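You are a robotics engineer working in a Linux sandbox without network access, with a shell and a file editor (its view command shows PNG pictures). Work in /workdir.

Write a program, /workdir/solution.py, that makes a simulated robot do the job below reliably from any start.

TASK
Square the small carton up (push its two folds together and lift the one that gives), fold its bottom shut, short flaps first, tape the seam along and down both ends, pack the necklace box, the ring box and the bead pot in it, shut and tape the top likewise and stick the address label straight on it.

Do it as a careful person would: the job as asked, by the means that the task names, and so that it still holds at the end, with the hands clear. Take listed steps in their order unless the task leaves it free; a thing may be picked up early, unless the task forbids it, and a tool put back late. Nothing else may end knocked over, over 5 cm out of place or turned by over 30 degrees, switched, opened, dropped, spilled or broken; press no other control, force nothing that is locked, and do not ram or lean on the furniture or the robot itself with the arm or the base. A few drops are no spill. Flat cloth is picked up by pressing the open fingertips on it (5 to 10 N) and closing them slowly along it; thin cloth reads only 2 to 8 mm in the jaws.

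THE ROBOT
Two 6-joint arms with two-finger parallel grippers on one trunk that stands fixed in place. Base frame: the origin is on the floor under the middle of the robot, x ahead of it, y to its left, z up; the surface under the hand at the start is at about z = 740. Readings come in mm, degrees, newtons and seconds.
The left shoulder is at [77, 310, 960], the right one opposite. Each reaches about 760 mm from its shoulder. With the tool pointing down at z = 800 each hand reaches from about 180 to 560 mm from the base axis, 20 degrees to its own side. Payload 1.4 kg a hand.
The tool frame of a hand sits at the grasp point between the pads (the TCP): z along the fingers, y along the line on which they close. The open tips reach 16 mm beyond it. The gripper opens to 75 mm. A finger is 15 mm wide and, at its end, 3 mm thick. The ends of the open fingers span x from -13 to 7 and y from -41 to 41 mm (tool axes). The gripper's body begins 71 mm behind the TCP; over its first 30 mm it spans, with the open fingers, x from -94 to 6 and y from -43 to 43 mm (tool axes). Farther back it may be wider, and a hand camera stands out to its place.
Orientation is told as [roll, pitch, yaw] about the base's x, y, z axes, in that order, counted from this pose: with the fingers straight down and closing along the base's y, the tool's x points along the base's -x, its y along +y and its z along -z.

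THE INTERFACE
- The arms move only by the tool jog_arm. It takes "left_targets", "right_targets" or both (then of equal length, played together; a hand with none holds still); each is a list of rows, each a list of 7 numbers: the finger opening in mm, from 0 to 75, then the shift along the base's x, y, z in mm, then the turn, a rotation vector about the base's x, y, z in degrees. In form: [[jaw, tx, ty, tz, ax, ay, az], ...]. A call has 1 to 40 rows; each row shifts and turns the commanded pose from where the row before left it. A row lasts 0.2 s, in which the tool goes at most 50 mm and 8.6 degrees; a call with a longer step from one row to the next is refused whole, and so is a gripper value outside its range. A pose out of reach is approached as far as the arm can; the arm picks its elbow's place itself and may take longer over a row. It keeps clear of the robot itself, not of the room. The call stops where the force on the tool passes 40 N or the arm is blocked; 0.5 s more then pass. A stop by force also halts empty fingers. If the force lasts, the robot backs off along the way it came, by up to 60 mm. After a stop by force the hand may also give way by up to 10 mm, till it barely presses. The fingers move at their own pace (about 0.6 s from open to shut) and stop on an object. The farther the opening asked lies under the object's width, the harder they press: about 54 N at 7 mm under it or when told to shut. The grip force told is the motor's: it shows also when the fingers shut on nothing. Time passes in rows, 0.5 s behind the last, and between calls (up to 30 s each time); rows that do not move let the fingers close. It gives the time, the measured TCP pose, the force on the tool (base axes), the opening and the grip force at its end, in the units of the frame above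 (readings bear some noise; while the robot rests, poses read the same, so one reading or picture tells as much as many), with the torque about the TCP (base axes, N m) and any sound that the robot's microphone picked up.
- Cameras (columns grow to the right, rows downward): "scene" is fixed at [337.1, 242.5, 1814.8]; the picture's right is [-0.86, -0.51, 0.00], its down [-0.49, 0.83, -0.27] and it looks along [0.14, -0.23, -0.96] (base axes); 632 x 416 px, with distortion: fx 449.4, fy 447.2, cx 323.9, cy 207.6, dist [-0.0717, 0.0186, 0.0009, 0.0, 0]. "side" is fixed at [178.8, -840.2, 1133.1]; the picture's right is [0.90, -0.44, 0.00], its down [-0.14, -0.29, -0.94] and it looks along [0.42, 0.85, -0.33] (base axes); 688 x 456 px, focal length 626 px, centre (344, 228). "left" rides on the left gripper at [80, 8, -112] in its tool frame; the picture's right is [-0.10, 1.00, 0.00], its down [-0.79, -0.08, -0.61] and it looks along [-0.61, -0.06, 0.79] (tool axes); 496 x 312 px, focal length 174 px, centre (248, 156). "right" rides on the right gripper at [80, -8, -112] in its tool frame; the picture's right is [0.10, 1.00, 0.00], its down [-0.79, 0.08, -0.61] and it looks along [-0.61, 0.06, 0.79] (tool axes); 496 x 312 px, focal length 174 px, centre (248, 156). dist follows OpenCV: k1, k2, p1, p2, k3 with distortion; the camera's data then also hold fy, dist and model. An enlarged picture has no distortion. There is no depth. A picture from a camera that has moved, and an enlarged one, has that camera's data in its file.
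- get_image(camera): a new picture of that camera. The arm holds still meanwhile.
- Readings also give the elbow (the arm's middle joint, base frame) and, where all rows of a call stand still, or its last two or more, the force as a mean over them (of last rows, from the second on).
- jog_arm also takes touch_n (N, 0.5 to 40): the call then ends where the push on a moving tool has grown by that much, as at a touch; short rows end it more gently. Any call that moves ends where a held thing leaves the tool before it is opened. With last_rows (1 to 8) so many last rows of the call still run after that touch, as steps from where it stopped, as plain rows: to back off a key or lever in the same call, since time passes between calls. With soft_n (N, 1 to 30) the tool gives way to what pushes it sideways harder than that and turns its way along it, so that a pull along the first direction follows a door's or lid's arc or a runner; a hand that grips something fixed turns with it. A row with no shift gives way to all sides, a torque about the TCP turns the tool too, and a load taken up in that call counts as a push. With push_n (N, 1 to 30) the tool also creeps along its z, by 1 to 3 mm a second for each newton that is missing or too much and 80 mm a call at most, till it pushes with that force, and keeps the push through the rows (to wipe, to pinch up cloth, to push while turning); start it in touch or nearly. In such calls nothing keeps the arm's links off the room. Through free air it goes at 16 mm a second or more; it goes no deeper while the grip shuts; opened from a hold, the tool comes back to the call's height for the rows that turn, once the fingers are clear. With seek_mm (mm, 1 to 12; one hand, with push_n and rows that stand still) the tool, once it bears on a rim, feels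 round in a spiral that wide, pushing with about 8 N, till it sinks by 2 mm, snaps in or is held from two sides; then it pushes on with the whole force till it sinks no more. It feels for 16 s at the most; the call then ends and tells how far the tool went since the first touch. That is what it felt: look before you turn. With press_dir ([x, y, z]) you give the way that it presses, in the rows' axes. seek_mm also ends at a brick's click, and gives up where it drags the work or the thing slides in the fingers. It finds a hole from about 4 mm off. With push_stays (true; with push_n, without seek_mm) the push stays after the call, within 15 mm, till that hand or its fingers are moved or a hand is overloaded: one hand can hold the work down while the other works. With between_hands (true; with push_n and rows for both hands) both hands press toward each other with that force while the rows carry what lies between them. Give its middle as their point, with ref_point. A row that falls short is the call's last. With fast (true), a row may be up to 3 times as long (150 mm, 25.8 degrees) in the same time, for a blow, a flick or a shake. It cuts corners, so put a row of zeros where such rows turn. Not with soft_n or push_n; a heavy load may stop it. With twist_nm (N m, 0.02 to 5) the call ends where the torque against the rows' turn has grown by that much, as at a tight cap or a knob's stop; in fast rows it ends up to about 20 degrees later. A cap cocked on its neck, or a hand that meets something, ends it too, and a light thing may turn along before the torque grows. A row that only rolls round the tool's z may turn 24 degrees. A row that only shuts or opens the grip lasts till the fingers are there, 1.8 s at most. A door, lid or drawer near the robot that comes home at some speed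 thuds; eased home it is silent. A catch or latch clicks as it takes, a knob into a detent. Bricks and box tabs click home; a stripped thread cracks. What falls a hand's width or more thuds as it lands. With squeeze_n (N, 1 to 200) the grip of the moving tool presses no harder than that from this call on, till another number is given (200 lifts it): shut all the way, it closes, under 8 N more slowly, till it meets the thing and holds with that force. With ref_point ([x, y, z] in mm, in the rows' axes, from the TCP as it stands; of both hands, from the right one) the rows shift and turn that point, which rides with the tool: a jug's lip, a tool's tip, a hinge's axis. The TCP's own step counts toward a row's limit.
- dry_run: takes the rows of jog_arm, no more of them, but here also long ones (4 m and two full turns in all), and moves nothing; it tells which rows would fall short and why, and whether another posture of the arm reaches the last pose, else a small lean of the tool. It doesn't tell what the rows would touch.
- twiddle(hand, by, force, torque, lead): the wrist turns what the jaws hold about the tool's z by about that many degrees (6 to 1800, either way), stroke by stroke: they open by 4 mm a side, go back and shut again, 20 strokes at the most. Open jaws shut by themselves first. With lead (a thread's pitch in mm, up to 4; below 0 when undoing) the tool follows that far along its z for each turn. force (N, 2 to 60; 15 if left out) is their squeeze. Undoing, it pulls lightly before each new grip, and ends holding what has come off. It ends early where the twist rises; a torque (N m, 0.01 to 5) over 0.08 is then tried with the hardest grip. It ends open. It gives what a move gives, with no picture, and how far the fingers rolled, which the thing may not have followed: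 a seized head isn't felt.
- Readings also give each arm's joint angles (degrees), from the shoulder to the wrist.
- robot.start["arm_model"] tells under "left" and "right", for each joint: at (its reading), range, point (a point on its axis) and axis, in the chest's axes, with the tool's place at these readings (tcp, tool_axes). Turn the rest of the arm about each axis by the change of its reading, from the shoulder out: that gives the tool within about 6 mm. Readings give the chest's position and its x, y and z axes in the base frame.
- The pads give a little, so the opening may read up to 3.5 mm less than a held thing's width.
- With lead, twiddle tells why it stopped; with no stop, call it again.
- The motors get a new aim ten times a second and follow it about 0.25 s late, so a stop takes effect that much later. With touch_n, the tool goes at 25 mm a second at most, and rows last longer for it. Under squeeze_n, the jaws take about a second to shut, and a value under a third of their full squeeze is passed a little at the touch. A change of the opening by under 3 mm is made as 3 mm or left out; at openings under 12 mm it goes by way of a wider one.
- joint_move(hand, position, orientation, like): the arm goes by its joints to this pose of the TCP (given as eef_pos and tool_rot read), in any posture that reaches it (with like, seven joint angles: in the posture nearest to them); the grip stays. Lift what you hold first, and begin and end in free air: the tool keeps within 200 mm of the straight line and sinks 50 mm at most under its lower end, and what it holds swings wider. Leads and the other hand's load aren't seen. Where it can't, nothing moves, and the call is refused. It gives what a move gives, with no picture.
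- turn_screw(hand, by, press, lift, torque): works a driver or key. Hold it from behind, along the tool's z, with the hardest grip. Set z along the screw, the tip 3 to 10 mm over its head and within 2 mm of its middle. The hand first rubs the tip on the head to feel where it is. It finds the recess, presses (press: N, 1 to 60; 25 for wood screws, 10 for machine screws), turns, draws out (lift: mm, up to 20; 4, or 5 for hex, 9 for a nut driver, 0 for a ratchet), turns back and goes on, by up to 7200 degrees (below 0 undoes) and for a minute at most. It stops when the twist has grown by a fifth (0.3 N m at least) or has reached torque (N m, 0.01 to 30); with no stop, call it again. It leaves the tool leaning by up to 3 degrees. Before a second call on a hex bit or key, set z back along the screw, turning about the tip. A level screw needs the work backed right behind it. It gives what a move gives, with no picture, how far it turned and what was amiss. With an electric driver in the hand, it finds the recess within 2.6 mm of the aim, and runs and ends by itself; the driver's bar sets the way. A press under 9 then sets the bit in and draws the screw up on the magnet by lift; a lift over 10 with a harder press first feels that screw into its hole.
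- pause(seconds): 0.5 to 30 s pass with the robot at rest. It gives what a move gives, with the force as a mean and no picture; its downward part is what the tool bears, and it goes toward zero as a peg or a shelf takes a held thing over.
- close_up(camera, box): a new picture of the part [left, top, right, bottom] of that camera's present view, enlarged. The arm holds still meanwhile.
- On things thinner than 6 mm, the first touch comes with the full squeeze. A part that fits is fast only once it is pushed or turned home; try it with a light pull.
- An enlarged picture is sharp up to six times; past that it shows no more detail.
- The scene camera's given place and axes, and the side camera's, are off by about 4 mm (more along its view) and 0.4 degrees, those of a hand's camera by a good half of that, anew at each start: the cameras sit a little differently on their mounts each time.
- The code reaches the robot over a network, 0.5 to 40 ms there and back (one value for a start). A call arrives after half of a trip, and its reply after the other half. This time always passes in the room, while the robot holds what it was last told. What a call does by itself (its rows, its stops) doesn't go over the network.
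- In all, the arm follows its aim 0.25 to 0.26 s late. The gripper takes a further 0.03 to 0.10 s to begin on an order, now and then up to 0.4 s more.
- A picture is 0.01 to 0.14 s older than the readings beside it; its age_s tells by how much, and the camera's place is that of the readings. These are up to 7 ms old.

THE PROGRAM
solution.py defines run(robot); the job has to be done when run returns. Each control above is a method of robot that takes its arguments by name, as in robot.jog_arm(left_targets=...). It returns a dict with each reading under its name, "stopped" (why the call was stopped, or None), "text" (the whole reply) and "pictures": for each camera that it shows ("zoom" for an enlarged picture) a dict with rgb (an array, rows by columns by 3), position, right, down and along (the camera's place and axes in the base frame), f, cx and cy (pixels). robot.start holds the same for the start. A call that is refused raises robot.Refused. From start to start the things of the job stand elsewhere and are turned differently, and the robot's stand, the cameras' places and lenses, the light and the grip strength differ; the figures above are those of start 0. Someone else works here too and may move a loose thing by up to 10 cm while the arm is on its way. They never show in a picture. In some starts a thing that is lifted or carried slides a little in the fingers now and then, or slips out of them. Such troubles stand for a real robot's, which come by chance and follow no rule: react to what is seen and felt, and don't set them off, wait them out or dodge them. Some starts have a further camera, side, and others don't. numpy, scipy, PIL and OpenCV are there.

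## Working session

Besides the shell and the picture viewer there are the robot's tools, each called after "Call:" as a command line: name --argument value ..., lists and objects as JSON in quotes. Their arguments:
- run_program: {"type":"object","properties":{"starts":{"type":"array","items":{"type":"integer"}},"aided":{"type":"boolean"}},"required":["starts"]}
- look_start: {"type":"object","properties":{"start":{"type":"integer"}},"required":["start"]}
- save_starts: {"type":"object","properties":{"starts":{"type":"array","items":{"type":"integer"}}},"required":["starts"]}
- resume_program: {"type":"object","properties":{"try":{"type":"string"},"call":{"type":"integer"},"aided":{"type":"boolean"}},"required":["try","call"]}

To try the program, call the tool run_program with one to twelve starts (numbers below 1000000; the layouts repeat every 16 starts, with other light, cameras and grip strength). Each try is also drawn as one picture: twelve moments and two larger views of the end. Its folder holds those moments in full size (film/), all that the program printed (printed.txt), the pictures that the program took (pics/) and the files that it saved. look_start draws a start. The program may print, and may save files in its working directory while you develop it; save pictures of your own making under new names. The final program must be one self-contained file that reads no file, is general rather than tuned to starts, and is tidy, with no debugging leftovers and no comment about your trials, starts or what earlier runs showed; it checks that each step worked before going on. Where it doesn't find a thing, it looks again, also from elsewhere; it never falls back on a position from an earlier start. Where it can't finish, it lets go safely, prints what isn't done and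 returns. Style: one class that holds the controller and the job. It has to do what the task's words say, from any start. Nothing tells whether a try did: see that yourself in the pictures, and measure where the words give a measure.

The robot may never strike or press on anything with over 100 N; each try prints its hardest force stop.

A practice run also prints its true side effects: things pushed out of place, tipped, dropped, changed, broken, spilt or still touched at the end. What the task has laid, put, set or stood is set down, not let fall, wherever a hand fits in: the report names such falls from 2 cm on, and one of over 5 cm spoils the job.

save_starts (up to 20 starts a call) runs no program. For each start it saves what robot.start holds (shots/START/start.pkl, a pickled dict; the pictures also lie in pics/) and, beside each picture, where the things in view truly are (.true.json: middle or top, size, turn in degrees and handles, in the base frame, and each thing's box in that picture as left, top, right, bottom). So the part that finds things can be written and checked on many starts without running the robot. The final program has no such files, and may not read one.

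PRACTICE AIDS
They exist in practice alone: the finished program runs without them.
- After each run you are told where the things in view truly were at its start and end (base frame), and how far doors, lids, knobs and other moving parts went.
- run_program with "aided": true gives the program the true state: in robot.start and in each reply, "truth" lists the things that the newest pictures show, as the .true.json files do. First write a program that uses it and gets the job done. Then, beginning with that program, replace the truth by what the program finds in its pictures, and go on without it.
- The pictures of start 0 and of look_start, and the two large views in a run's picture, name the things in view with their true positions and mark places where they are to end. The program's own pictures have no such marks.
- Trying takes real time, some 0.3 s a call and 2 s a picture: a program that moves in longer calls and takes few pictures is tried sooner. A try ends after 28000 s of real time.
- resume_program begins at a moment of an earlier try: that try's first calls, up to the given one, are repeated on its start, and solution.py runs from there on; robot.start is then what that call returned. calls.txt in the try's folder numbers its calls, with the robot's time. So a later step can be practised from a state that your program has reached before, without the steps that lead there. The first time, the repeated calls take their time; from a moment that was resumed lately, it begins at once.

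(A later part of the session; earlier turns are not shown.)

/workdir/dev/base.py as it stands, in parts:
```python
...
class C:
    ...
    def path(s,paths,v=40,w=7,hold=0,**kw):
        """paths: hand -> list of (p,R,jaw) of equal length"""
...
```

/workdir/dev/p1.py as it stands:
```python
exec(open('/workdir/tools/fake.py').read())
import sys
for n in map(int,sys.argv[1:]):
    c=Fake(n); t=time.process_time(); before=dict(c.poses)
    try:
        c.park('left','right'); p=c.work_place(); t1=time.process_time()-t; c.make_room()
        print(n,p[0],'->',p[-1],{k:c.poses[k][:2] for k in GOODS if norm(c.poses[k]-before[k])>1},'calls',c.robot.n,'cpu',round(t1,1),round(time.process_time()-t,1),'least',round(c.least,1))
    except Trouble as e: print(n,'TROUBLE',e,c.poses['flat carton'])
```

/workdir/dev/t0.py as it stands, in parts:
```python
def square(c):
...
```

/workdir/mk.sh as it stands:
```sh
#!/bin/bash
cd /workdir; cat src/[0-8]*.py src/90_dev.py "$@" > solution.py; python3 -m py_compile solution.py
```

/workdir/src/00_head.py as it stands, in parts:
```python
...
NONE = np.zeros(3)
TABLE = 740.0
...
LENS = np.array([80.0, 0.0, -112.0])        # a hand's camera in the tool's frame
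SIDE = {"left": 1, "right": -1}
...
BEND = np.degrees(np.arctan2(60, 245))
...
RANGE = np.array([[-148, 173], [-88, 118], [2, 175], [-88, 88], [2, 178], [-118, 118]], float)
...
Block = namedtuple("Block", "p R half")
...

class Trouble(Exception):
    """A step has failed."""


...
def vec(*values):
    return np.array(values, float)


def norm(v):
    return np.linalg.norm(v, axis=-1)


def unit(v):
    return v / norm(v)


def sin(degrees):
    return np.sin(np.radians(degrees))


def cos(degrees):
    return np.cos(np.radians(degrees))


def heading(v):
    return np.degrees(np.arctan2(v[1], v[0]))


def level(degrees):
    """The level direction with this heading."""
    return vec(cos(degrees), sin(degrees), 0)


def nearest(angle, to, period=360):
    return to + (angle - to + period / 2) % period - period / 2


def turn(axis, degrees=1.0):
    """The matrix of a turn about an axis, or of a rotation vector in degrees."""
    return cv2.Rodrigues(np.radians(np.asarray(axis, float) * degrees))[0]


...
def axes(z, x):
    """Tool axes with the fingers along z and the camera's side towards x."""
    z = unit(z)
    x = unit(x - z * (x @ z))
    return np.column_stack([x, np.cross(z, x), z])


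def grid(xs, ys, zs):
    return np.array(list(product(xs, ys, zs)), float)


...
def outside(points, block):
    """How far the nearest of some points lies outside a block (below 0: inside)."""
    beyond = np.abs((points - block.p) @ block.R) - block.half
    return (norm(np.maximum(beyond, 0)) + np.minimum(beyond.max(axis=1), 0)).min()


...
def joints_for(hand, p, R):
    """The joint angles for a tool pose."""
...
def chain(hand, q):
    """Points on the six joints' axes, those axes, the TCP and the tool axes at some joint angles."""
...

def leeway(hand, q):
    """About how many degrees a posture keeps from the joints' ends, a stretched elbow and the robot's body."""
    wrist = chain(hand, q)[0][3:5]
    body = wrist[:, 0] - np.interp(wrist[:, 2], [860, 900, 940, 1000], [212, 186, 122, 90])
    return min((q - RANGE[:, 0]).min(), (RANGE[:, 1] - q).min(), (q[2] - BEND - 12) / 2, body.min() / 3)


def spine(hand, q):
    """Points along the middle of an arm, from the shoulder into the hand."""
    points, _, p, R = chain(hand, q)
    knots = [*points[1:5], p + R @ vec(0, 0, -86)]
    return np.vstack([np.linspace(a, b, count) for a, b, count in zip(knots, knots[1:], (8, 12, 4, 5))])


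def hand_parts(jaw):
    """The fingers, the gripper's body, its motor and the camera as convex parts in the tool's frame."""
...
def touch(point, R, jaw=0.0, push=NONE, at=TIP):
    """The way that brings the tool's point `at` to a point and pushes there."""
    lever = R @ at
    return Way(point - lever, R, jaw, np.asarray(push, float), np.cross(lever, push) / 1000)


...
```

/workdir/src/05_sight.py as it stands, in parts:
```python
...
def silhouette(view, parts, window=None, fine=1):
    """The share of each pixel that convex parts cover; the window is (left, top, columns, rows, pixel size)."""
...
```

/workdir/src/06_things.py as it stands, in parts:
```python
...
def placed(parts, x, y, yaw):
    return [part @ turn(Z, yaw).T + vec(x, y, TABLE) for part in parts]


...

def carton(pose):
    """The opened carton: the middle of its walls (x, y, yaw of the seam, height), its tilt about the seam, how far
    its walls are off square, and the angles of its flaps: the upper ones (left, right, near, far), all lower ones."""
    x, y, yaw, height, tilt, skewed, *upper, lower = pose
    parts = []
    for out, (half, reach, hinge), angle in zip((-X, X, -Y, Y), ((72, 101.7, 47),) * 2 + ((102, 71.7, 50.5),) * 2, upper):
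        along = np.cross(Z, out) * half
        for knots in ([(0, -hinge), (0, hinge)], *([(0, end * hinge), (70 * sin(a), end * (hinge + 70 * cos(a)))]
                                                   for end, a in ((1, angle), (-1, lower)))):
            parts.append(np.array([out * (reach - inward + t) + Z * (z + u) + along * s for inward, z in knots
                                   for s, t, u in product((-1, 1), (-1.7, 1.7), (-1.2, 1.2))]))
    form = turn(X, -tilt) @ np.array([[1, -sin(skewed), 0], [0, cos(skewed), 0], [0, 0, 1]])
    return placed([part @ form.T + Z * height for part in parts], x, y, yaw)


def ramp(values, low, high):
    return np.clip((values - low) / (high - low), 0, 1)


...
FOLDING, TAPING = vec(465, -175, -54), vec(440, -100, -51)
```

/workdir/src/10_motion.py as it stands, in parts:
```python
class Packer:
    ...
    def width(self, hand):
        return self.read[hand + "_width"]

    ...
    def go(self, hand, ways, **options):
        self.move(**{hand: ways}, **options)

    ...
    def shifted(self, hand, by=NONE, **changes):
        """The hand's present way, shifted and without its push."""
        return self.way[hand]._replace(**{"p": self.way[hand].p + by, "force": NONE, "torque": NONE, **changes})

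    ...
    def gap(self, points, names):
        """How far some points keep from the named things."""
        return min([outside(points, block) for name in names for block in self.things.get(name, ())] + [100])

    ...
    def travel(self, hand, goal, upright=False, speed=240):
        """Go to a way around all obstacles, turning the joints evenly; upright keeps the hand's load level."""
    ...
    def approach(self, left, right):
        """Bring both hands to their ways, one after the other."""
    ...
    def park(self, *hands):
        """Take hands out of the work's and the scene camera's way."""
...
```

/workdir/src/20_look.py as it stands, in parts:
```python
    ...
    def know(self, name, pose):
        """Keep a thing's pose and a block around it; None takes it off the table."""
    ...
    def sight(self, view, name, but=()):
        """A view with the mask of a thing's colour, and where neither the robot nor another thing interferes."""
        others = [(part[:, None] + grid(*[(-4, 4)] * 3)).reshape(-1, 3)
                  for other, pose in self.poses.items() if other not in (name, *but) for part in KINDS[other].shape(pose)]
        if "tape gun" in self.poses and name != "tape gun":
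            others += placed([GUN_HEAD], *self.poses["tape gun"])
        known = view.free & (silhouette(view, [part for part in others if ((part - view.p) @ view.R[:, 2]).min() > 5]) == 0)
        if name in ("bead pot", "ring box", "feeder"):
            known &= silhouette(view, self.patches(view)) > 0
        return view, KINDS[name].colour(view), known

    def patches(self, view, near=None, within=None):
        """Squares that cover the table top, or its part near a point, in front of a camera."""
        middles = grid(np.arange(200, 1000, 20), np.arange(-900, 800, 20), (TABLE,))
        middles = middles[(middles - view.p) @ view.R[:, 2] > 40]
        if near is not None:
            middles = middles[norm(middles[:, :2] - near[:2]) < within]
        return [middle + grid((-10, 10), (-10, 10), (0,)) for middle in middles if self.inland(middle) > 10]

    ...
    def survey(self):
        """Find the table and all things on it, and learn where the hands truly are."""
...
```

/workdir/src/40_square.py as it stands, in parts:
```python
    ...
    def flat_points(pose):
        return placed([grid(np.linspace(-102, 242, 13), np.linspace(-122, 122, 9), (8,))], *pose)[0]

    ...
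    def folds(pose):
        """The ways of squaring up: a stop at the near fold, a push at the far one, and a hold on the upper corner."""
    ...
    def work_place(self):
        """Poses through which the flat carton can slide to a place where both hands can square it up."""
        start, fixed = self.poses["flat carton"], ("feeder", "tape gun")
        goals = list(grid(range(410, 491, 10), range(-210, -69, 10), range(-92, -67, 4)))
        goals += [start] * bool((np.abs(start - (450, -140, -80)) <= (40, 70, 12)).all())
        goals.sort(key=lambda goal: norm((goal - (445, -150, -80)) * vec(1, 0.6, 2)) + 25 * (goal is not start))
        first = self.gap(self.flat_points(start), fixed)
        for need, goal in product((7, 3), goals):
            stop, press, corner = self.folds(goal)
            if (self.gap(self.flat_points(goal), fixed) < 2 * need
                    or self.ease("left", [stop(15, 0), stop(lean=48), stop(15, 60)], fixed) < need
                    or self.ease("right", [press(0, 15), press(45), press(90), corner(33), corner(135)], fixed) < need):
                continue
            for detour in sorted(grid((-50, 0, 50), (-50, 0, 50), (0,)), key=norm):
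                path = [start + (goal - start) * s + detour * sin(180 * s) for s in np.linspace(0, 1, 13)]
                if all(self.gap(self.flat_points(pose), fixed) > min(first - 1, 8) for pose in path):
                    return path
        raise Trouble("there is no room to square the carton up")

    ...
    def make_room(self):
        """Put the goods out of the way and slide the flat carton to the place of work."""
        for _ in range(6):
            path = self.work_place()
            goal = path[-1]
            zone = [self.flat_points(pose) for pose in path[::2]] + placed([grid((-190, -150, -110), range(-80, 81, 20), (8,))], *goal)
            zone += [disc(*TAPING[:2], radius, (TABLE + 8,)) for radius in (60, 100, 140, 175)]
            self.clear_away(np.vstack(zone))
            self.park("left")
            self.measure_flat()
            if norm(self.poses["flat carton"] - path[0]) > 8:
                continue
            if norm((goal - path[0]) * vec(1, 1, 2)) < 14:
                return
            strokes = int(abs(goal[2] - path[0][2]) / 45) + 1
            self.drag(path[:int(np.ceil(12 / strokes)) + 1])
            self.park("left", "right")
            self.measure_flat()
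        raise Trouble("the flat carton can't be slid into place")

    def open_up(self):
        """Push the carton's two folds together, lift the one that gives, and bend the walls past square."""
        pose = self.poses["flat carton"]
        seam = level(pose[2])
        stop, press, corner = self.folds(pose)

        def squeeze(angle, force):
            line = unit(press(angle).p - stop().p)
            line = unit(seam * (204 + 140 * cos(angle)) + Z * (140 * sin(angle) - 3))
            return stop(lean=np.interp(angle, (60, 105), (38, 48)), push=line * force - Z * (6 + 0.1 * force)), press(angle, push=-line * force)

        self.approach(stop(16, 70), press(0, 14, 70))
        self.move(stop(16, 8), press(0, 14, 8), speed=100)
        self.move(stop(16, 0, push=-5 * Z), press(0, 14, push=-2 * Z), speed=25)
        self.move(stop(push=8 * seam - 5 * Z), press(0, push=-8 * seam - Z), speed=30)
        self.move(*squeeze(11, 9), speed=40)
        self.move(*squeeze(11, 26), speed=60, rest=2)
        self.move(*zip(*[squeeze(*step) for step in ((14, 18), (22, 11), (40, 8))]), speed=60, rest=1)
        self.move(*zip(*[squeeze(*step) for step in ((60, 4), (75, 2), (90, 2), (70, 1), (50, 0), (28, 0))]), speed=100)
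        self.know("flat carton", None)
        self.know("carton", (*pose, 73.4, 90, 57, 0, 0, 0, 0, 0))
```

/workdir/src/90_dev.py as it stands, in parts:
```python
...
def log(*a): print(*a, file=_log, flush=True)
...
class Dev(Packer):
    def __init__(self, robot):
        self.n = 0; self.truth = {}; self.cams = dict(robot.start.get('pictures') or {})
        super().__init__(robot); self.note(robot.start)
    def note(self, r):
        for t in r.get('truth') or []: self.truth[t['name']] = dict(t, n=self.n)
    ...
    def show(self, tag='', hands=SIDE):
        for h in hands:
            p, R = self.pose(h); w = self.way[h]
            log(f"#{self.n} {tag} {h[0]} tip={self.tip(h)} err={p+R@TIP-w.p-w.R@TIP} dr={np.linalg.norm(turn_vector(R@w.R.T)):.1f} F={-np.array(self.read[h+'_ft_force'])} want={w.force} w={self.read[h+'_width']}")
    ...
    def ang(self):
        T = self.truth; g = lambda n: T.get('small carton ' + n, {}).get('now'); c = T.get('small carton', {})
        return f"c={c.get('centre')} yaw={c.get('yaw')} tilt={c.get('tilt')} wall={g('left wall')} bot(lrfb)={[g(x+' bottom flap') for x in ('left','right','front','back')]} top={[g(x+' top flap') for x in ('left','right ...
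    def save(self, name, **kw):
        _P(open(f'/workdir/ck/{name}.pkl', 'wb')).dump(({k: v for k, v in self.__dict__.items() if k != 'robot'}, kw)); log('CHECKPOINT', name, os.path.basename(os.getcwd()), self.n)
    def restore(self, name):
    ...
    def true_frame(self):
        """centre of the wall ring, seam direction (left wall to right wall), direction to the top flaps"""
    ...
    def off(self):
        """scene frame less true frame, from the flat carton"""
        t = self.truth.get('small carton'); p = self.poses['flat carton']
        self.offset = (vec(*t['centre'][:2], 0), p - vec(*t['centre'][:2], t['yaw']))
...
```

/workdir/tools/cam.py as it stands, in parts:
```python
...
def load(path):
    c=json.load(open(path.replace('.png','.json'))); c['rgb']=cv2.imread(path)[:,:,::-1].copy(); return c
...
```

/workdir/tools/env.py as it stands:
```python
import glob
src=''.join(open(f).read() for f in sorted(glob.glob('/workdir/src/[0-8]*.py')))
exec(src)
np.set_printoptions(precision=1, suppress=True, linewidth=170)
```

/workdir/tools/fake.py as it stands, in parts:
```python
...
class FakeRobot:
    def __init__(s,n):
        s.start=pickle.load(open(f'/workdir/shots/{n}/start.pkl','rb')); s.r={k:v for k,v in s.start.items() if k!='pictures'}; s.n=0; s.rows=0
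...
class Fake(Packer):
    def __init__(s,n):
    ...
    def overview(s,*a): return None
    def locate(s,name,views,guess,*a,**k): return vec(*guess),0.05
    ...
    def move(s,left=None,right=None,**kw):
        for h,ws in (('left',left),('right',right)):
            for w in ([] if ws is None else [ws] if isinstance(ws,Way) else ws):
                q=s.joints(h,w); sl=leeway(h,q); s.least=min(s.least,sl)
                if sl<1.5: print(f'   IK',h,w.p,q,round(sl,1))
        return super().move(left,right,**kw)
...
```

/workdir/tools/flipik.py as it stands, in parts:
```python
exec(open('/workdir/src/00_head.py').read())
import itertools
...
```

```bash
cd /workdir && cut -c1-500 runs/076_start2/log.txt | head; python3 - <<'E'
exec(open('tools/env.py').read())
import pickle,collections
D=pickle.load(open('runs/076_start2/body.pkl','rb')); C=collections.Counter(); B=[]
for p,R,t in D:
    m=re.findall(r"row (\d+): ([^;]*); short by ([\d.]+)",t)
    if not m: C['none']+=1; continue
    C[m[0][1]]+=1
    if 'body' in m[0][1] and int(m[0][0])>4: B.append((p-X*(10*(int(m[0][0])-4)-float(m[0][2])),R))
print(C,len(B)); pickle.dump(B,open('/tmp/B.pkl','wb'))
for p,R in B[:40]:
    P=p+np.vstack(hand_parts(0))@R.T; k=P[:,0].argmin(); q=joints_for('left',p,R); W=chain('left',q)[0]
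    print(p,'min',P[k],np.vstack(hand_parts(0))[k],'wrist',W[4],'j4',W[3])
E
```

```text
left hand would fall short: row 24, 25, 26, 27, 28, 29, 30, 31, 32, 33, 34, 35, 36, 37, 38 (row 24: the arm would meet the robot's body; short by 13.0 mm and 0.0 degrees; no clear posture reaches the last pose from here)
left hand would fall short: row 23, 24, 25, 26, 27, 28, 29, 30, 31, 32, 33, 34, 35, 36, 37, 38 (row 23: the arm would meet the robot's body; short by 7.0 mm and 0.0 degrees; no clear posture reaches the last pose from here)
left hand would fall short: row 16, 17, 18, 19, 20, 21, 22, 23, 24, 25, 26, 27, 28, 29, 30, 31, 32, 33, 34, 35, 36, 37, 38 (row 16: the arm would meet the robot's body; short by 11.0 mm and 0.0 degrees; no clear posture reaches the last pose from here)
Counter({"the arm would meet the robot's body": 153, 'the arm would meet the other arm': 57, 'none': 6, 'joint 6 at its end (1 is at the shoulder)': 3, 'joint 4 at its end (1 is at the shoulder)': 1}) 153
[213.  239.8 832.4] min [ 85.4 190.8 907. ] [  92.  -20. -124.] wrist [197.8 108.3 942.3] j4 [ 217.6   80.7 1008.1]
[217.  387.5 826.9] min [175.7 355.3 891.6] [  6.  43. -71.] wrist [221.5 366.1 997.6] j4 [ 212.8  362.5 1071. ]
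[291.  380.5 791.3] min [170.4 319.6 868.7] [  92.   20. -124.] wrist [293.7 282.7 932.8] j4 [ 276.   284.  1004.6]
[210.  273.3 827.1] min [175.4 306.2 895.2] [  6. -43. -71.] wrist [241.4 321.1 989.3] j4 [ 255.8  322.8 1061.9]
[171.   -6.2 922.8] min [ -19.5   16.3 1010.1] [ -74.  -30. -195.] wrist [  29.4    4.7 1019.9] j4 [  31.    20.3 1092.2]
[190.  -14.2 756.6] min [137.3   7.3 881.6] [  92.   20. -100.] wrist [269.7  82.7 874.2] j4 [261.2  91.5 947.2]
[292.  188.5 789.6] min [170.   95.4 815.7] [  92.   20. -124.] wrist [271.8  72.  914.5] j4 [296.   45.9 979.4]
[228.  144.2 857.4] min [108.3  93.5 920.5] [ -94.  -43. -101.] wrist [159.7  53.5 986.6] j4 [ 169.3   29.9 1056.1]
[208.  112.3 856.1] min [148.5  77.5 960.8] [-94. -43. -71.] wrist [ 232.2  124.1 1026. ] j4 [ 230.9  125.4 1100. ]
[245.  365.6 801.9] min [141.5 277.4 877.8] [  92.   20. -124.] wrist [243.2 323.2 968.6] j4 [ 223.5  320.7 1039.9]
[208.  285.9 781.7] min [186.1 340.  892.7] [-94.  43. -71.] wrist [275.7 283.6 939.8] j4 [ 311.4  280.9 1004.6]
[253.  157.5 765.7] min [182.2 256.6 795.5] [-94.  43. -71.] wrist [266.3 298.6 863.2] j4 [288.7 298.5 933.8]
[265.  149.  775.1] min [176.4  84.4 869.2] [ -94.  -43. -101.] wrist [221.4 124.5 939.7] j4 [ 211.8  135.  1012.3]
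[172.  391.8 782.5] min [101.1 358.3 895.2] [  92.  -20. -100.] wrist [249.5 349.7 930.2] j4 [ 260.2  352.6 1003.3]
[175.  365.7 911.6] min [ 35.4 346.9 977.8] [  92.  -20. -124.] wrist [ 139.1  309.9 1070.3] j4 [ 103.6  305.4 1135.1]
[235.   57.3 814. ] min [154.8  38.1 908.5] [-94. -43. -71.] wrist [227.6  89.2 982.9] j4 [ 215.9  103.9 1054.4]
[229.  214.2 827.1] min [158.1 170.2 958.6] [  92.  -20. -124.] wrist [232.1  60.  903.3] j4 [260.9  19.9 958.5]
[234.  323.7 766.6] min [155.9 383.8 887.1] [  92.  -20. -124.] wrist [218.  259.9 925.5] j4 [206.5 262.8 998.6]
[181. 313. 908.] min [  90.5  345.5 1030.4] [  92.  -20. -124.] wrist [ 188.1  246.1 1066.3] j4 [ 185.3  247.3 1140.2]
[315.  -31.  805.1] min [171.6 -15.4 863.6] [  92.  -20. -124.] wrist [265.8  57.3 944.3] j4 [232.7  96.4 997.7]
[198.  127.3 815.1] min [122.   84.6 921.2] [  92.   20. -100.] wrist [249.9 145.3 978.1] j4 [ 256.   140.3 1051.7]
[265.  264.2 868.9] min [114.4 247.6 904.7] [  92.  -20. -124.] wrist [ 191.3  269.  1024.3] j4 [ 145.3  279.9 1081.2]
[208.  173.7 825.7] min [192.7 161.  906.5] [  6.  43. -71.] wrist [274.6 189.1 983.5] j4 [ 300.4  175.8 1051.6]
[205.  208.3 786.6] min [180.6 333.5 837.5] [  92.  -20. -100.] wrist [271.8 261.1 936.1] j4 [ 289.1  257.9 1007.9]
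[224.  230.  779.5] min [155.3 219.7 918.9] [  92.  -20. -124.] wrist [239.3 105.1 896.8] j4 [260.3  82.2 964. ]
[217.  373.7 865.6] min [  87.3  365.1 1014.7] [ -14.  -30. -195.] wrist [ 133.8  343.6 1013.1] j4 [ 103.7  325.8 1078.3]
[213.  349.3 758.5] min [132.9 377.6 889. ] [  92.   20. -124.] wrist [208.2 494.2 851.2] j4 [232.6 526.1 913.3]
[244.  361.6 768.7] min [161.2 391.  945.9] [ -14.   30. -195.] wrist [204.  412.8 927.9] j4 [ 191.9  403.3 1000.3]
[141.  158.5 900.3] min [100.6 207.  954.5] [  6. -43. -71.] wrist [ 158.6  248.2 1046. ] j4 [ 132.6  261.9 1113.9]
[226.  328.9 756.2] min [185.8 388.1 859.2] [-94.  43. -71.] wrist [287.9 370.6 911.2] j4 [322.1 381.3 975.9]
[131.    0.9 914. ] min [-15.5  29.2 958.4] [  92.   20. -124.] wrist [  74.9  116.5 1028.3] j4 [  70.8  166.8 1082.5]
[168.  287.6 956.1] min [  66.4  346.9 1058.2] [  92.  -20. -124.] wrist [ 149.3  248.6 1122.6] j4 [ 135.1  256.8 1194.8]
[263.  -99.4 794.6] min [175.9 -25.4 846.3] [-94. -43. -71.] wrist [257.9  38.5 897.3] j4 [224.   83.3 945.5]
[198.  176.4 753.3] min [185.9 178.4 740.5] [ 7. -3. 16.] wrist [288.2 172.8 899.7] j4 [308.2 161.7 970.1]
[264.  262.7 798.4] min [180.6 342.7 847. ] [-94.  43. -71.] wrist [243.1 351.6 944.2] j4 [ 249.9  353.5 1017.8]
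[192.  383.6 787.5] min [149.4 395.5 917.6] [  92.  -20. -100.] wrist [288.2 332.1 920.5] j4 [314.5 335.9 989.6]
[257.  261.1 793.4] min [181.2 192.1 865.7] [-94. -43. -71.] wrist [263.6 183.4 946.7] j4 [ 283.1  172.3 1017.2]
[235.  339.8 819.6] min [169.8 371.5 957.4] [  92.   20. -124.] wrist [222.  492.  898.8] j4 [249.5 524.6 959.2]
[310.  111.  757.6] min [168.5  55.1 790.6] [  92.   20. -124.] wrist [246.9  64.8 910.8] j4 [242.8  70.  984.5]
[225.  230.5 811.9] min [180.2 197.1 906.6] [   6.   43. -101.] wrist [230.6 212.8 983. ] j4 [ 240.7  207.6 1056.1]
```

```bash
cd /workdir && python3 - <<'E'
exec(open('tools/env.py').read())
import pickle
from scipy.optimize import differential_evolution
B=pickle.load(open('/tmp/B.pkl','rb'))
def dist(P,xf,zt): 
    d=np.stack([P[...,0]-xf,P[...,2]-zt],-1); return norm(np.maximum(d,0))+np.minimum(d.max(-1),0)
HP=np.vstack(hand_parts(0)[:4]); CP=hand_parts(0)[4]
H=np.array([p+HP@R.T for p,R in B]); C=np.array([p+CP@R.T for p,R in B]); W=np.array([chain('left',joints_for('left',p,R))[0][3:5] for p,R in B])
def f(x): return np.minimum(np.minimum(dist(H,*x[:2]).min(1)-x[2],dist(W,*x[:2]).min(1)-x[3]),dist(C,*x[:2]).min(1)-x[4])
r=differential_evolution(lambda x:np.minimum(np.abs(f(x)),25).mean(),[(60,200),(800,1000),(0,90),(20,120),(-90,90)],seed=0); e=f(r.x); print(r.x,np.percentile(e,[0,5,25,50,75,90,95,100]))
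for k in np.argsort(-e)[:14]: p,R=B[k]; print(round(e[k]),p,'wrist',W[k,1],'cam',p+R@LENS,'z',R[:,2])
E
```

```text
[180.4 888.6   0.   20.  -14.9] [-61.  -24.   -6.7   0.    6.5  19.6  50.7  87.2]
87 [192.  385.7 990.7] wrist [ 138.2  307.1 1133.9] cam [ 116.9  271.2 1005.1] z [ 0.4  0.6 -0.7]
85 [ 69.   65.6 988. ] wrist [ -45.8  129.6 1099. ] cam [  80.2  172.3 1074.2] z [ 0.5 -0.5 -0.7]
74 [156.  339.3 979.4] wrist [ 152.4  409.8 1136.3] cam [ 128.9  281.2 1101.3] z [ 0.1 -0.2 -1. ]
71 [183.  207.5 973.8] wrist [ 112.4  295.7 1103.6] cam [  74.4  176.3 1052.4] z [ 0.6 -0.3 -0.8]
68 [206.  256.2 964.1] wrist [ 120.5  303.4 1105.7] cam [ 202.6  378.  1028.2] z [ 0.4 -0.5 -0.8]
57 [243.  276.6 905.9] wrist [ 249.4  366.6 1052.4] cam [140.7 317.5 988.5] z [ 0.2 -0.5 -0.8]
56 [132.  356.3 962.3] wrist [  84.4  317.6 1123. ] cam [  66.4  245.2 1010.1] z [ 0.4  0.4 -0.8]
51 [109.   72.2 955.4] wrist [  28.7   30.4 1101.7] cam [  44.9  152.9 1046.6] z [ 0.5 -0.  -0.9]
50 [168.  287.6 956.1] wrist [ 149.3  248.6 1122.6] cam [  92.   349.4 1052.8] z [ 0.3  0.  -1. ]
37 [158.  171.9 942. ] wrist [ 120.9  311.6 1035.3] cam [  64.9  188.6 1042. ] z [ 0.4 -0.7 -0.7]
31 [205.  184.1 917.7] wrist [ 124.5  290.8 1026. ] cam [227.3 317.7 942.2] z [ 0.3 -0.8 -0.5]
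29 [173.  264.3 935.8] wrist [ 208.5  378.9 1059. ] cam [ 170.3  249.8 1072.7] z [-0.1 -0.5 -0.9]
28 [112.  372.2 933.3] wrist [ 164.   392.8 1096. ] cam [  44.5  348.  1050.8] z [-0.1 -0.  -1. ]
23 [208.  166.2 900.5] wrist [ 216.4  226.6 1061.3] cam [142.5 272.9 957.8] z [ 0.1 -0.5 -0.8]
```

```bash
cd /workdir && python3 - <<'E'
s=open('src/00_head.py').read()
a=s.index("def leeway("); b=s.index("def spine(")
s=s[:a]+'''def leeway(hand, q):
    """About how many degrees a posture keeps from the joints' ends, a stretched elbow and the robot's trunk."""
    points, _, p, R = chain(hand, q)
    trunk = min(outside(p + BULK @ R.T, TRUNK), outside(points[3:5], TRUNK) - 22)
    return min((q - RANGE[:, 0]).min(), (RANGE[:, 1] - q).min(), (q[2] - BEND - 12) / 2, trunk / 2.5)


'''+s[b:]
s=s.replace('''

class Trouble(Exception):''','''
TRUNK = Block(np.zeros(3), np.eye(3), np.array([182.0, 600, 892]))          # what the robot keeps its hands out of
BULK = np.array([(0, 0, 16), *product((6, -94), (-43, 43), (-71, -101)), *product((-14, -74), (-30, 30), (-195,)),
                 *product((80,), (-15, 15), (-112,))], float)               # the hand's outermost points


class Trouble(Exception):''')
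open('src/00_head.py','w').write(s)
s=open('src/40_square.py').read()
a=s.index("        goals = list(grid(range(410"); b=s.index("            stop, press, corner = self.folds(goal)")
s=s[:a]+'''        goals = sorted(grid(range(410, 491, 10), range(-210, -69, 10), range(-92, -67, 4)),
                       key=lambda goal: norm((goal - (445, -150, -80)) * vec(1, 0.6, 2)))
        first = self.gap(self.flat_points(start), fixed)
        for need, goal in [(3.5, start)] * bool((np.abs(start - (450, -140, -80)) <= (40, 70, 12)).all()) + list(product((7, 4), goals)):
'''+s[b:]
s=s.replace("            if norm((goal - path[0]) * vec(1, 1, 2)) < 14:\n                return\n","            if norm(goal - path[0]) < 4:\n                return\n")
open('src/40_square.py','w').write(s)
E
grep -n "def outside" -A4 src/00_head.py | head -3; (timeout 550 python3 dev/p1.py 0 1 2 3 4 5 6 7 > /tmp/a.txt 2>&1 &  timeout 550 python3 dev/p1.py 8 9 10 11 12 13 14 15 > /tmp/b.txt 2>&1; wait); cat /tmp/a.txt /tmp/b.txt | cut -c1-220 | sed 's/array//g'
```

```text
114:def outside(points, block):
115-    """How far the nearest of some points lies outside a block (below 0: inside)."""
116-    beyond = np.abs((points - block.p) @ block.R) - block.half
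0 [ 552. -164.  -96.] -> [ 440. -150.  -80.] {'necklace box': ([400., 180.]), 'ring box': ([300., 120.])} calls 33 cpu 0.2 2.8 least 8.8
1 [ 483. -184.  -76.] -> [ 440. -150.  -80.] {'ring box': ([480., 140.]), 'bead pot': ([380., 120.])} calls 33 cpu 0.2 5.5 least 10.3
2 [ 438. -122.  -90.] -> [ 438. -122.  -90.] {'necklace box': ([500., 140.])} calls 14 cpu 0.2 1.0 least 11.5
3 [ 449. -176.   13.] -> [ 440. -150.  -80.] {'necklace box': ([460., 160.]), 'ring box': ([300., 180.])} calls 49 cpu 0.2 4.8 least 3.9
4 [ 475. -249.    0.] -> [ 440. -150.  -80.] {'necklace box': ([380., 180.]), 'ring box': ([320., 120.])} calls 41 cpu 0.2 3.8 least 8.7
5 [419. -54. -90.] -> [ 440. -150.  -80.] {} calls 10 cpu 0.2 1.0 least 5.7
6 [381. -57. -58.] -> [ 440. -150.  -80.] {'ring box': ([540., 120.]), 'bead pot': ([340., 120.])} calls 33 cpu 0.2 5.6 least 6.9
7 [447. -38.   1.] -> [ 440. -150.  -80.] {} calls 18 cpu 0.2 1.7 least 6.3
8 [ 475. -180.  -90.] -> [ 475. -180.  -90.] {'ring box': ([300., 220.]), 'bead pot': ([360., 120.])} calls 25 cpu 0.2 5.0 least 7.7
9 [ 432. -261.  -61.] -> [ 440. -150.  -80.] {'necklace box': ([340., 240.]), 'ring box': ([420., 180.]), 'bead pot': ([520., 120.])} calls 44 cpu 0.2 6.7 least 10.4
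10 [ 475. -180.  -90.] -> [ 475. -180.  -90.] {'necklace box': ([360., 280.])} calls 13 cpu 0.2 2.2 least 2.9
11 [ 419. -271.  -63.] -> [ 440. -170.  -76.] {'necklace box': ([500., 160.]), 'ring box': ([300., 160.])} calls 33 cpu 0.2 2.8 least 10.2
12 [ 436.  -63. -106.] -> [ 440. -150.  -80.] {} calls 10 cpu 0.2 1.0 least 6.4
13 [ 435. -177.  -27.] -> [ 440. -150.  -80.] {'necklace box': ([460., 140.]), 'ring box': ([340., 100.]), 'bead pot': ([320., 180.])} calls 52 cpu 0.2 8.3 least 5.0
14 [ 424. -192.  -79.] -> [ 424. -192.  -79.] {'necklace box': ([460., 200.]), 'ring box': ([300., 100.])} calls 25 cpu 0.3 2.3 least 5.9
15 [413. -93. -92.] -> [413. -93. -92.] {'necklace box': ([480., 200.]), 'ring box': ([380., 200.]), 'bead pot': ([300., 140.])} calls 36 cpu 0.2 6.1 least 10.8
```

```bash
cd /workdir && for r in 029 030 031 032 037 041 051 066; do echo == $r; grep -h "wall=" runs/${r}_start*/log.txt | cut -c1-170 | (head -4; tail -1); done
```

```text
== 029
c=[426.0, -150.0, 742.0] yaw=-82.0 tilt=0 wall=2.0 bot(lrfb)=[0.0, -0.0, 0.0, 0.0] top=[0.0, -0.0, 0.0, 0.0]
135 c=[430.0, -145.0, 742.0] yaw=-81.0 tilt=0 wall=135.0 bot(lrfb)=[0.0, -0.0, 0.1, 0.0] top=[1.4, -0.0, 0.1, -0.0]
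free c=[428.0, -138.0, 742.0] yaw=-82.0 tilt=0 wall=80.9 bot(lrfb)=[0.0, -0.0, 0.1, 0.0] top=[1.3, -0.0, 0.1, -0.0]
c=[428.0, -144.0, 742.0] yaw=-79.0 tilt=0 wall=86.5 bot(lrfb)=[0.0, -0.0, 0.1, 0.0] top=[1.3, -0.0, 0.1, -0.0]
== 030
c=[426.0, -145.0, 742.0] yaw=-79.0 tilt=0 wall=86.4 bot(lrfb)=[0.0, -0.0, 0.1, 0.0] top=[1.3, -0.0, 0.1, -0.0]
0 c=[428.0, -146.0, 748.0] yaw=-79.0 tilt=3 wall=83.5 bot(lrfb)=[0.0, -0
7 c=[425.0, -140.0, 756.0] yaw=-76.0 tilt=8 wall=73.3 bot(lrfb)=[0.0, -0
15 c=[410.0, -120.0, 769.0] yaw=-73.0 tilt=16 wall=52.7 bot(lrfb)=[0.0, -
== 031
c=[440.0, -126.0, 742.0] yaw=-86.0 tilt=0 wall=2.0 bot(lrfb)=[0.0, -0.0, 0.0, 0.0] top=[0.0, -0.0, 0.0, 0.0]
135 c=[444.0, -115.0, 742.0] yaw=-85.0 tilt=0 wall=135.0 bot(lrfb)=[0.0, -0.0, 0.1, 0.0] top=[1.5, -0.0, 0.1, -0.0]
free c=[442.0, -114.0, 742.0] yaw=-86.0 tilt=0 wall=81.0 bot(lrfb)=[0.0, -0.0, 0.1, 0.0] top=[1.3, -0.0, 0.1, -0.0]
c=[425.0, -129.0, 742.0] yaw=-75.0 tilt=0 wall=62.7 bot(lrfb)=[0.0, -0.0, 0.1, 0.0] top=[1.3, -0.0, 0.1, -0.0]
== 032
c=[462.0, -152.0, 742.0] yaw=-77.0 tilt=0 wall=2.0 bot(lrfb)=[0.0, -0.0, 0.0, 0.0] top=[0.0, -0.0, 0.0, 0.0]
135 c=[466.0, -138.0, 742.0] yaw=-79.0 tilt=0 wall=135.0 bot(lrfb)=[0.0, -0.0, 0.3, 0.0] top=[0.2, -0.0, 0.0, -0.0]
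free c=[464.0, -135.0, 742.0] yaw=-80.0 tilt=0 wall=81.1 bot(lrfb)=[0.0, -0.0, 0.3, 0.0] top=[0.2, -0.0, 0.0, -0.0]
c=[458.0, -138.0, 746.0] yaw=-80.0 tilt=3 wall=78.2 bot(lrfb)=[0.0, -0.0, 0.3, -9.2] top=[0.2, -0.0, 0.0, -0.0]
== 037
0  yaw=-51.0 tilt=90 wall=78.4 bot(lrfb)=[2.9, 1.5, 0.3, -1.4  l: r=60 a=-2 s=-12 F=2.6,-0.1 r: r=55 a=-2 s=10 F=2.1,0.0 slid=-1
10  yaw=-47.0 tilt=90 wall=85.9 bot(lrfb)=[11.8, 8.5, 0.3, -1.  l: r=61 a=10 s=-12 F=4.0,-0.7 r: r=53 a=6 s=11 F=4.2,-0.4 slid=-4
20  yaw=-45.0 tilt=90 wall=89.4 bot(lrfb)=[25.7, 13.2, 0.3, -1.  l: r=61 a=25 s=-10 F=5.6,0.7 r: r=54 a=12 s=11 F=4.6,2.6 slid=-8
30  yaw=-45.0 tilt=90 wall=89.4 bot(lrfb)=[37.0, 22.4, 0.3, -1.  l: r=61 a=35 s=-10 F=5.0,1.1 r: r=54 a=20 s=11 F=3.6,3.1 slid=-8
== 041
at c=[350.0, -224.0, 861.0] yaw=-45.0 tilt=90 wall=88.6 bot(lrfb)=[96.6, 95.9, 1.0, -1.4] top=[
45 c=[350.0, -224.0, 861.0] yaw=-45.0 tilt=90 wall=87.5 bot(lrfb)=[96.8, 96.1, 0.8, 45.3] top=[
80 c=[349.0, -223.0, 862.0] yaw=-44.0 tilt=90 wall=87.2 bot(lrfb)=[88.9, 89.5, 0.6, 83.6] top=[
free c=[349.0, -224.0, 861.0] yaw=-45.0 tilt=90 wall=87.3 bot(lrfb)=[83.2, 88.4, 0.6, 41.9] top=[
== 051
-30 True roller al=-92 f=-18 z=-26 e=32 F=3.2,0.9,-1.7 c=[373.0, -257.0, 861.0] yaw=-38.0 tilt=90 wall=88.7 bot(lrfb)=[89.9, 89.9, 90.3, 89.5]
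-42 True roller al=-93 f=-19 z=-38 e=32 F=3.5,-0.0,-1.6 c=[373.0, -257.0, 861.0] yaw=-38.0 tilt=90 wall=88.7 bot(lrfb)=[89.9, 89.9, 90.3, 89.5]
-55 True roller al=-92 f=-19 z=-51 e=32 F=4.0,-1.4,-1.5 c=[373.0, -257.0, 861.0] yaw=-38.0 tilt=90 wall=88.7 bot(lrfb)=[89.9, 89.9, 90.3, 89.5]
== 066
at c=[529.0, -136.0, 792.0] yaw=-54.0 tilt=90 wall=88.7 bot(lrfb)=[89.7, 89.7, 90.1, 89.5] top=[9
45 c=[527.0, -137.0, 793.0] yaw=-53.0 tilt=90 wall=88.7 bot(lrfb)=[89.7, 89.7, 90.1, 89.5] top=[90
80 c=[527.0, -137.0, 793.0] yaw=-54.0 tilt=90 wall=88.7 bot(lrfb)=[89.7, 89.7, 90.0, 89.6] top=[89
free c=[527.0, -138.0, 793.0] yaw=-53.0 tilt=90 wall=88.7 bot(lrfb)=[89.7, 89.7, 90.0, 89.6] top=[87
```

```bash
cd /workdir && python3 - <<'E'
import cv2,json
im=cv2.imread('start0/pics/000_side.png'); print(im.shape)
E
ls view | head -30; ls runs/032_start2/film | head -20
```

```text
(456, 688, 3)
a.png
b.png
00_0s.png
01_7s.png
02_14s.png
03_27s.png
04_34s.png
05_40s.png
06_49s.png
07_49s.png
08_55s.png
09_67s.png
10_68s.png
11_68s.png
```

```bash
cd /workdir && python3 - <<'E'
s=open('src/06_things.py').read()
a=s.index('def carton(pose):'); b=s.index('def ramp(')
s=s[:a]+'''def carton(pose):
    """The opened carton: the middle of its walls (x, y, yaw of the seam), its tilt about the seam, how far its walls
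    are off square, and how far its flaps are folded in: the upper ones (left, right, near, far), all lower ones."""
    x, y, yaw, tilt, skewed, *upper, lower = pose
    parts = []
    for out, (half, reach, hinge), angle in zip((-X, X, -Y, Y), ((72, 101.7, 47),) * 2 + ((102, 71.7, 50.5),) * 2, upper):
        along = np.cross(Z, out) * half
        for knots in ([(0, -hinge), (0, hinge)], *([(0, end * hinge), (70 * sin(a), end * (hinge + 70 * cos(a)))]
                                                   for end, a in ((1, angle), (-1, lower)))):
            parts.append(np.array([out * (reach - inward) + Z * z for inward, z in knots])[:, None]
                         + grid((-1, 1), (-1.7, 1.7), (-1.2, 1.2)) @ np.array([along, out, Z]))
    form = turn(X, -tilt) @ np.array([[1, -sin(skewed), 0], [0, cos(skewed), 0], [0, 0, 1]])
    parts = np.reshape(parts, (12, 16, 3)) @ form.T
    return placed(parts - Z * parts[..., 2].min(), x, y, yaw)


'''+s[b:]
open('src/06_things.py','w').write(s)

s=open('src/20_look.py').read()
s=s.replace('''        if name in ("bead pot", "ring box", "feeder"):
            known &= silhouette(view, self.patches(view)) > 0
''','''        if name in ("bead pot", "ring box", "feeder", "carton"):
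            known &= silhouette(view, self.patches(view, limit=700 if name == "carton" else 1000)) > 0
''')
s=s.replace("def patches(self, view, near=None, within=None):","def patches(self, view, near=None, within=None, limit=1000):").replace("np.arange(200, 1000, 20), np.arange(-900","np.arange(200, limit, 20), np.arange(-900")
open('src/20_look.py','w').write(s)

s=open('src/40_square.py').read()
a=s.index("    def open_up(self):")
s=s[:a]+'''    def open_up(self):
        """Push the carton's two folds together and lift the one that gives."""
        pose = self.poses["flat carton"]
        seam = level(pose[2])
        stop, press, corner = self.folds(pose)

        def squeeze(angle, force):
            line = unit(seam * (204 + 140 * cos(angle)) + Z * (140 * sin(angle) - 3))
            return stop(lean=np.interp(angle, (60, 105), (38, 48)), push=line * force - Z * (6 + 0.1 * force)), press(angle, push=-line * force)

        self.approach(stop(16, 70), press(0, 14, 70))
        self.move(stop(16, 8), press(0, 14, 8), speed=100)
        self.move(stop(16, 0, push=-5 * Z), press(0, 14, push=-2 * Z), speed=25)
        self.move(stop(push=8 * seam - 5 * Z), press(0, push=-8 * seam - Z), speed=30)
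        self.move(*squeeze(11, 9), speed=40)
        self.move(*squeeze(11, 26), speed=60, rest=2)
        self.move(*zip(*[squeeze(*step) for step in ((14, 18), (22, 11), (40, 8))]), speed=60, rest=1)
        self.move(*zip(*[squeeze(*step) for step in ((60, 4), (75, 2), (90, 2), (70, 1), (50, 0), (28, 0))]), speed=100)
        self.go("right", self.shifted("right", seam * 30), speed=150)
        self.know("flat carton", None)
        self.know("carton", (*pose[:2] + 60 * seam[:2], pose[2], 90, 57, 0, 0, 0, 0, 0))

    def bend_square(self):
        """Catch the carton's upper fold between the fingers and bend the walls so far over that they stay square."""
        x, y, yaw, _, skewed = self.poses["carton"][:5]
        seam, angle = level(yaw), 90 - skewed
        pose = vec(*vec(x, y) - 70 * cos(angle) * seam[:2], yaw)
        stop, _, corner = self.folds(pose)
        R = corner(0).R
        fold = vec(*pose[:2], TABLE) + seam * (103 + 140 * cos(angle)) + Z * (5 + 140 * sin(angle))
        self.go("right", touch(fold - R[:, 2] * 40, R, 70), speed=150)
        self.go("right", touch(fold + R[:, 2] * 20, R, 70), speed=80)
        steps = ((angle, 1, 0), (45, 2, 0), (65, 2, 1), (80, 2, 3), (92, 2, 6))
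        self.move(stop(push=4 * seam - 6 * Z), [corner(*step) for step in steps if step[0] >= angle], speed=80)
        self.go("left", [stop(), stop()._replace(p=stop().p - stop().R[:, 2] * 220)])
        self.go("right", [corner(*step) for step in ((105, 1, 6), (120, 0, 5), (131, 0, 6))], speed=80, rest=2)
        self.go("right", [corner(120, 0, 1), corner(105), corner(90, off=seam * 3), corner(80, off=Z * 6 + seam * 10),
                          corner(80, off=Z * 50 + seam * 40)], speed=60)
        self.know("carton", (*pose[:2] + 10 * seam[:2], yaw, 90, 9, 0, 0, 0, 0, 0))

'''
open('src/40_square.py','w').write(s)
E
cat > src/50_carton.py <<'E'
    # ---------------------------------------------------------------- handling the opened carton

    def frame(self):
        """The point on the table under the carton's middle, the seam's direction, and the direction across it."""
        x, y, yaw = self.poses["carton"][:3]
        return vec(x, y, TABLE), level(yaw), level(yaw + 90)

    def expect(self, **changes):
        """Note what a step should have changed on the carton."""
        names = ("x", "y", "yaw", "tilt", "skewed", "left", "right", "near", "far", "lower")
        self.know("carton", [changes.get(name, value) for name, value in zip(names, self.poses["carton"])])

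    def measure(self, skew=3.0, flaps=4.0):
        """Measure the carton with the scene camera, the hands out of its way."""
        self.park(*sorted(SIDE, key=lambda hand: -self.way[hand].p[2]))
        guess = self.poses["carton"]
        view = self.overview(vec(*guess[:2], TABLE + 100), 620)
        pose, misfit = self.locate("carton", [view], guess, 140, (12, 12, 5, 0, skew, *[flaps] * 4, 0), turns=30)
        self.know("carton", pose)
        return misfit

    def tip_up(self, goal, lower):
        """Pinch the near upper flap of the carton that lies on its side, and stand the carton on its far end."""
        x, y, yaw, _, skewed = self.poses["carton"][:5]
        start, end = vec(x, y, TABLE + 73), vec(*goal[:2], TABLE + 52 + 70 * cos(lower))

        def pinch(angle, jaw=0.0, back=0.0, up=0.0):
            share = angle / 90
            seam = level(yaw + (goal[2] - yaw) * share)
            across, T = np.cross(Z, seam), turn(-seam, angle)
            middle = vec(*(start + (end - start) * share)[:2], TABLE + up + (start[2] - TABLE) * cos(angle) + (end[2] - TABLE) * sin(angle))
            point = middle + T @ (-across * (102 + back) + Z * (72 + 0.1 * back) - seam * 20)
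            return touch(point, turn(-seam, angle + 15 * (1 - share)) @ axes(cos(60) * across + sin(60) * seam, across), jaw, at=vec(0, 0, 12))

        self.travel("left", pinch(0, 50, 55))
        self.go("left", pinch(0, 50), speed=100, rest=1)
        self.go("left", pinch(0), rest=4)
        if self.width("left") < 1:
            raise Trouble("the flap wasn't caught")
        self.go("left", [pinch(angle, up=np.interp(angle, (0, 20, 90), (10, 25, 20))) for angle in range(0, 91, 15)], speed=120)
        self.go("left", pinch(90)._replace(force=-2 * Z), speed=30, rest=2)
        self.expect(x=goal[0], y=goal[1], yaw=goal[2], tilt=0, skewed=-skewed, left=0, right=0, near=0, far=0, lower=lower)
        self.go("left", pinch(90, 50), rest=2)
        self.go("left", pinch(90, 50, 70))

    def rim(self):
        """The middle of the carton's upper face, once that is shut."""
        return self.frame()[0] + Z * (106.5 + 69 * cos(self.poses["carton"][-1]))

    def fold_short(self):
        """Fold both short flaps in, so far that they stay there."""
        middle, seam, across = self.rim() - Z * 7, *self.frame()[1:]

        def ways(angle, force=0.0, up=0.0):
            for side, lean, tilt in ((1, 30, 20), (-1, 3, 32)):
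                R = axes(turn(seam, tilt) @ (-Z * cos(lean) + side * seam * sin(lean)), -across)
                along, onto = side * seam * sin(angle) + Z * cos(angle), side * seam * cos(angle) - Z * sin(angle)
                point = middle - side * (seam * 101.7 + across * 14) + along * (58 if force else 55) - onto * 3 + Z * up
                yield touch(point, R, 36, onto * force, at=vec(0, -18 * np.sign(side * R[:, 1] @ seam), 16))

        self.approach(*ways(-15, up=60))
        self.move(*ways(-15), speed=100, rest=1)
        steps = ((0, 1), (10, 3.5), (20, 5.5), (30, 6), (45, 6), (60, 6), (75, 6), (90, 6), (105, 5), (118, 5), (128, 6))
        self.move(*zip(*[ways(*step) for step in steps]), speed=40, rest=1)
        self.move(*zip(*[ways(angle) for angle in (120, 100, 80, 60, 40)], ways(30, up=50)), speed=80)
        self.expect(left=72, right=72, skewed=0)

    def fold_long(self):
        """Pinch each long flap and fold it over the short ones, which the right hand holds down at first."""
        middle, seam, across = self.rim(), *self.frame()[1:]

        def hold(up, aside=12):
            return touch(middle - across * aside + Z * up, axes(turn(seam, 33) @ -Z, -across), 75)

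        def pinch(side, angle, jaw=0.0, down=0.0, twist=0.0, back=0.0):
            T, forward = turn(seam, side * angle), -Z * cos(72) + seam * sin(72)
            point = middle - Z * 3.5 + side * across * 70 - seam * 82 + T @ (Z * 54 + side * across * 2 - forward * back)
            way = touch(point, T @ axes(forward, -Z), jaw, -Z * down, at=vec(0, 0, 12))
            return way._replace(torque=way.torque + side * seam * twist)

        self.approach(pinch(1, 0, 45, back=60), hold(110))
        self.move(pinch(1, 0, 45), hold(-10), speed=100, rest=1)
        for side in (1, -1):
            self.go("left", pinch(side, 0), rest=3)
            if self.width("left") < 1:
                raise Trouble("the flap wasn't caught")
            self.go("left", [pinch(side, angle, 0, 7, twist) for angle, twist in ((0, 0), (15, 0.3), (30, 0.15), (45, 0))], speed=60, spin=30)
            if side == 1:
                self.go("right", hold(110, 30))
                self.park("right")
            self.go("left", [pinch(side, angle, 0, 5) for angle in (60, 84)], speed=60, spin=30, rest=2)
            self.go("left", [pinch(side, 60, 0, 3), pinch(side, 42)])
            self.go("left", pinch(side, 42, 34), rest=1)
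            self.go("left", pinch(side, 42, 34, back=45))
            if side == 1:
                self.go("left", [pinch(-1, 0, 45, back=45), pinch(-1, 0, 45)], speed=120, rest=1)
        self.expect(left=85, right=85, near=36, far=36)

E
python3 - <<'E'
s=open('/workdir/src/90_dev.py').read()
s=s.replace("        super().__init__(robot); self.note(robot.start)","        if 'scene' not in self.cams: robot.start['pictures']={'scene':None}\n        super().__init__(robot); self.note(robot.start); self.shots=[]")
s+='''    def overview(self, *a):
        v = super().overview(*a); self.last = v; return v
    def look(self, cam):
        v = super().look(cam); self.last = v; return v
    def tpose(self):
        """the carton's true pose in the scene frame: centre, yaw, direction to its top flaps"""
        p, ex, up = self.true_frame(); o, d = self.offset; T = turn(Z, d[2])
        return o + T @ (p - o) + vec(*d[:2], 0), nearest(heading(T @ ex), -60, 180), T @ up
    def check(self, tag, keep=True):
        try: t = self.tpose()
        except Exception as e: t = (NONE, 0, NONE)
        a = self.ang(); log(f'#{self.n} {tag} seen', self.poses['carton'], '| true', t[0], round(t[1], 1), t[2], a[a.index('wall='):])
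        if keep:
            v = self.last; pickle.dump((v._replace(red=v.red.astype(np.float16), yellow=v.yellow.astype(np.float16), light=v.light.astype(np.float16)), dict(self.poses), t, dict(self.truth), self.top), open(f'v{self.n:03d}_{tag}.pkl', 'wb'))
    def measure(self, *a, **k):
        m = super().measure(*a, **k); self.check(f'm{int(m*100):02d}'); return m
def start_no(): return os.getcwd().split('start')[-1]
'''
s=s.replace("if k != 'robot'}","if k not in ('robot', 'last')}")
open('/workdir/src/90_dev.py','w').write(s)
E
cat > dev/e36.py <<'E'
def run(robot):
    c=Dev(robot); n=start_no(); c.survey(); c.off(); c.save('cal'+n)
    c.make_room(); log(c.poses); c.save('room'+n)
    c.open_up(); c.show(); c.overview(c.frame()[0],600); c.check('open')
    c.bend_square(); c.measure(10,0); c.save('sq'+n)
    c.tip_up(FOLDING,0); c.measure(); c.save('up'+n)
    c.fold_short(); c.measure(); c.save('short'+n)
    c.fold_long(); c.measure(); c.save('long'+n)
E
cat > dev/p2.py <<'E'
exec(open('/workdir/tools/fake.py').read())
import sys
Fake.measure=lambda s,*a:s.park('left','right')
for n in map(int,sys.argv[1:]):
    c=Fake(n); c.park('left','right'); c.make_room(); c.robot.thick=2.5
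    for step in (c.open_up,c.bend_square,c.measure,lambda:c.tip_up(FOLDING,0),c.measure,c.fold_short,c.measure,c.fold_long,c.measure):
        c.least=99; t=time.process_time(); k=c.robot.n; step(); print(n,step.__name__,c.robot.n-k,round(c.least,1),round(time.process_time()-t,1))
E
python3 dev/p2.py 2 15; ./mk.sh dev/e36.py
```

```text
2 open_up 10 30.5 0.4
2 bend_square 6 28.9 0.1
2 <lambda> 2 26.5 0.2
   IK left [ 275.2 -102.9  892.1] [ 70.8  34.  146.8 -83.2  99.8 -75.6] -4.5
2 <lambda> 7 -4.5 1.1
2 <lambda> 1 20.4 0.1
2 fold_short 5 12.0 0.3
2 <lambda> 2 13.9 0.2
2 fold_long 18 13.5 0.4
2 <lambda> 1 26.5 0.1
15 open_up 10 31.0 0.3
15 bend_square 6 37.8 0.1
15 <lambda> 2 26.5 0.2
   IK left [251.  -68.2 892.1] [ 72.1  31.8 157.  -91.2  99.2 -75.7] -4.5
   IK left [305.9 -70.2 886.6] [ 61.4  34.6 151.2 -88.4  88.6 -77.1] -5.1
   IK left [305.9 -70.2 886.6] [ 61.4  34.6 151.2 -88.4  88.6 -77.1] -5.1
   IK left [305.9 -70.2 896.6] [ 61.4  31.4 151.6 -85.6  88.6 -77.1] -1.1
15 <lambda> 8 -5.1 1.0
15 <lambda> 1 20.4 0.1
15 fold_short 5 12.0 0.4
15 <lambda> 2 13.9 0.2
15 fold_long 18 13.5 0.4
15 <lambda> 1 26.5 0.1
```

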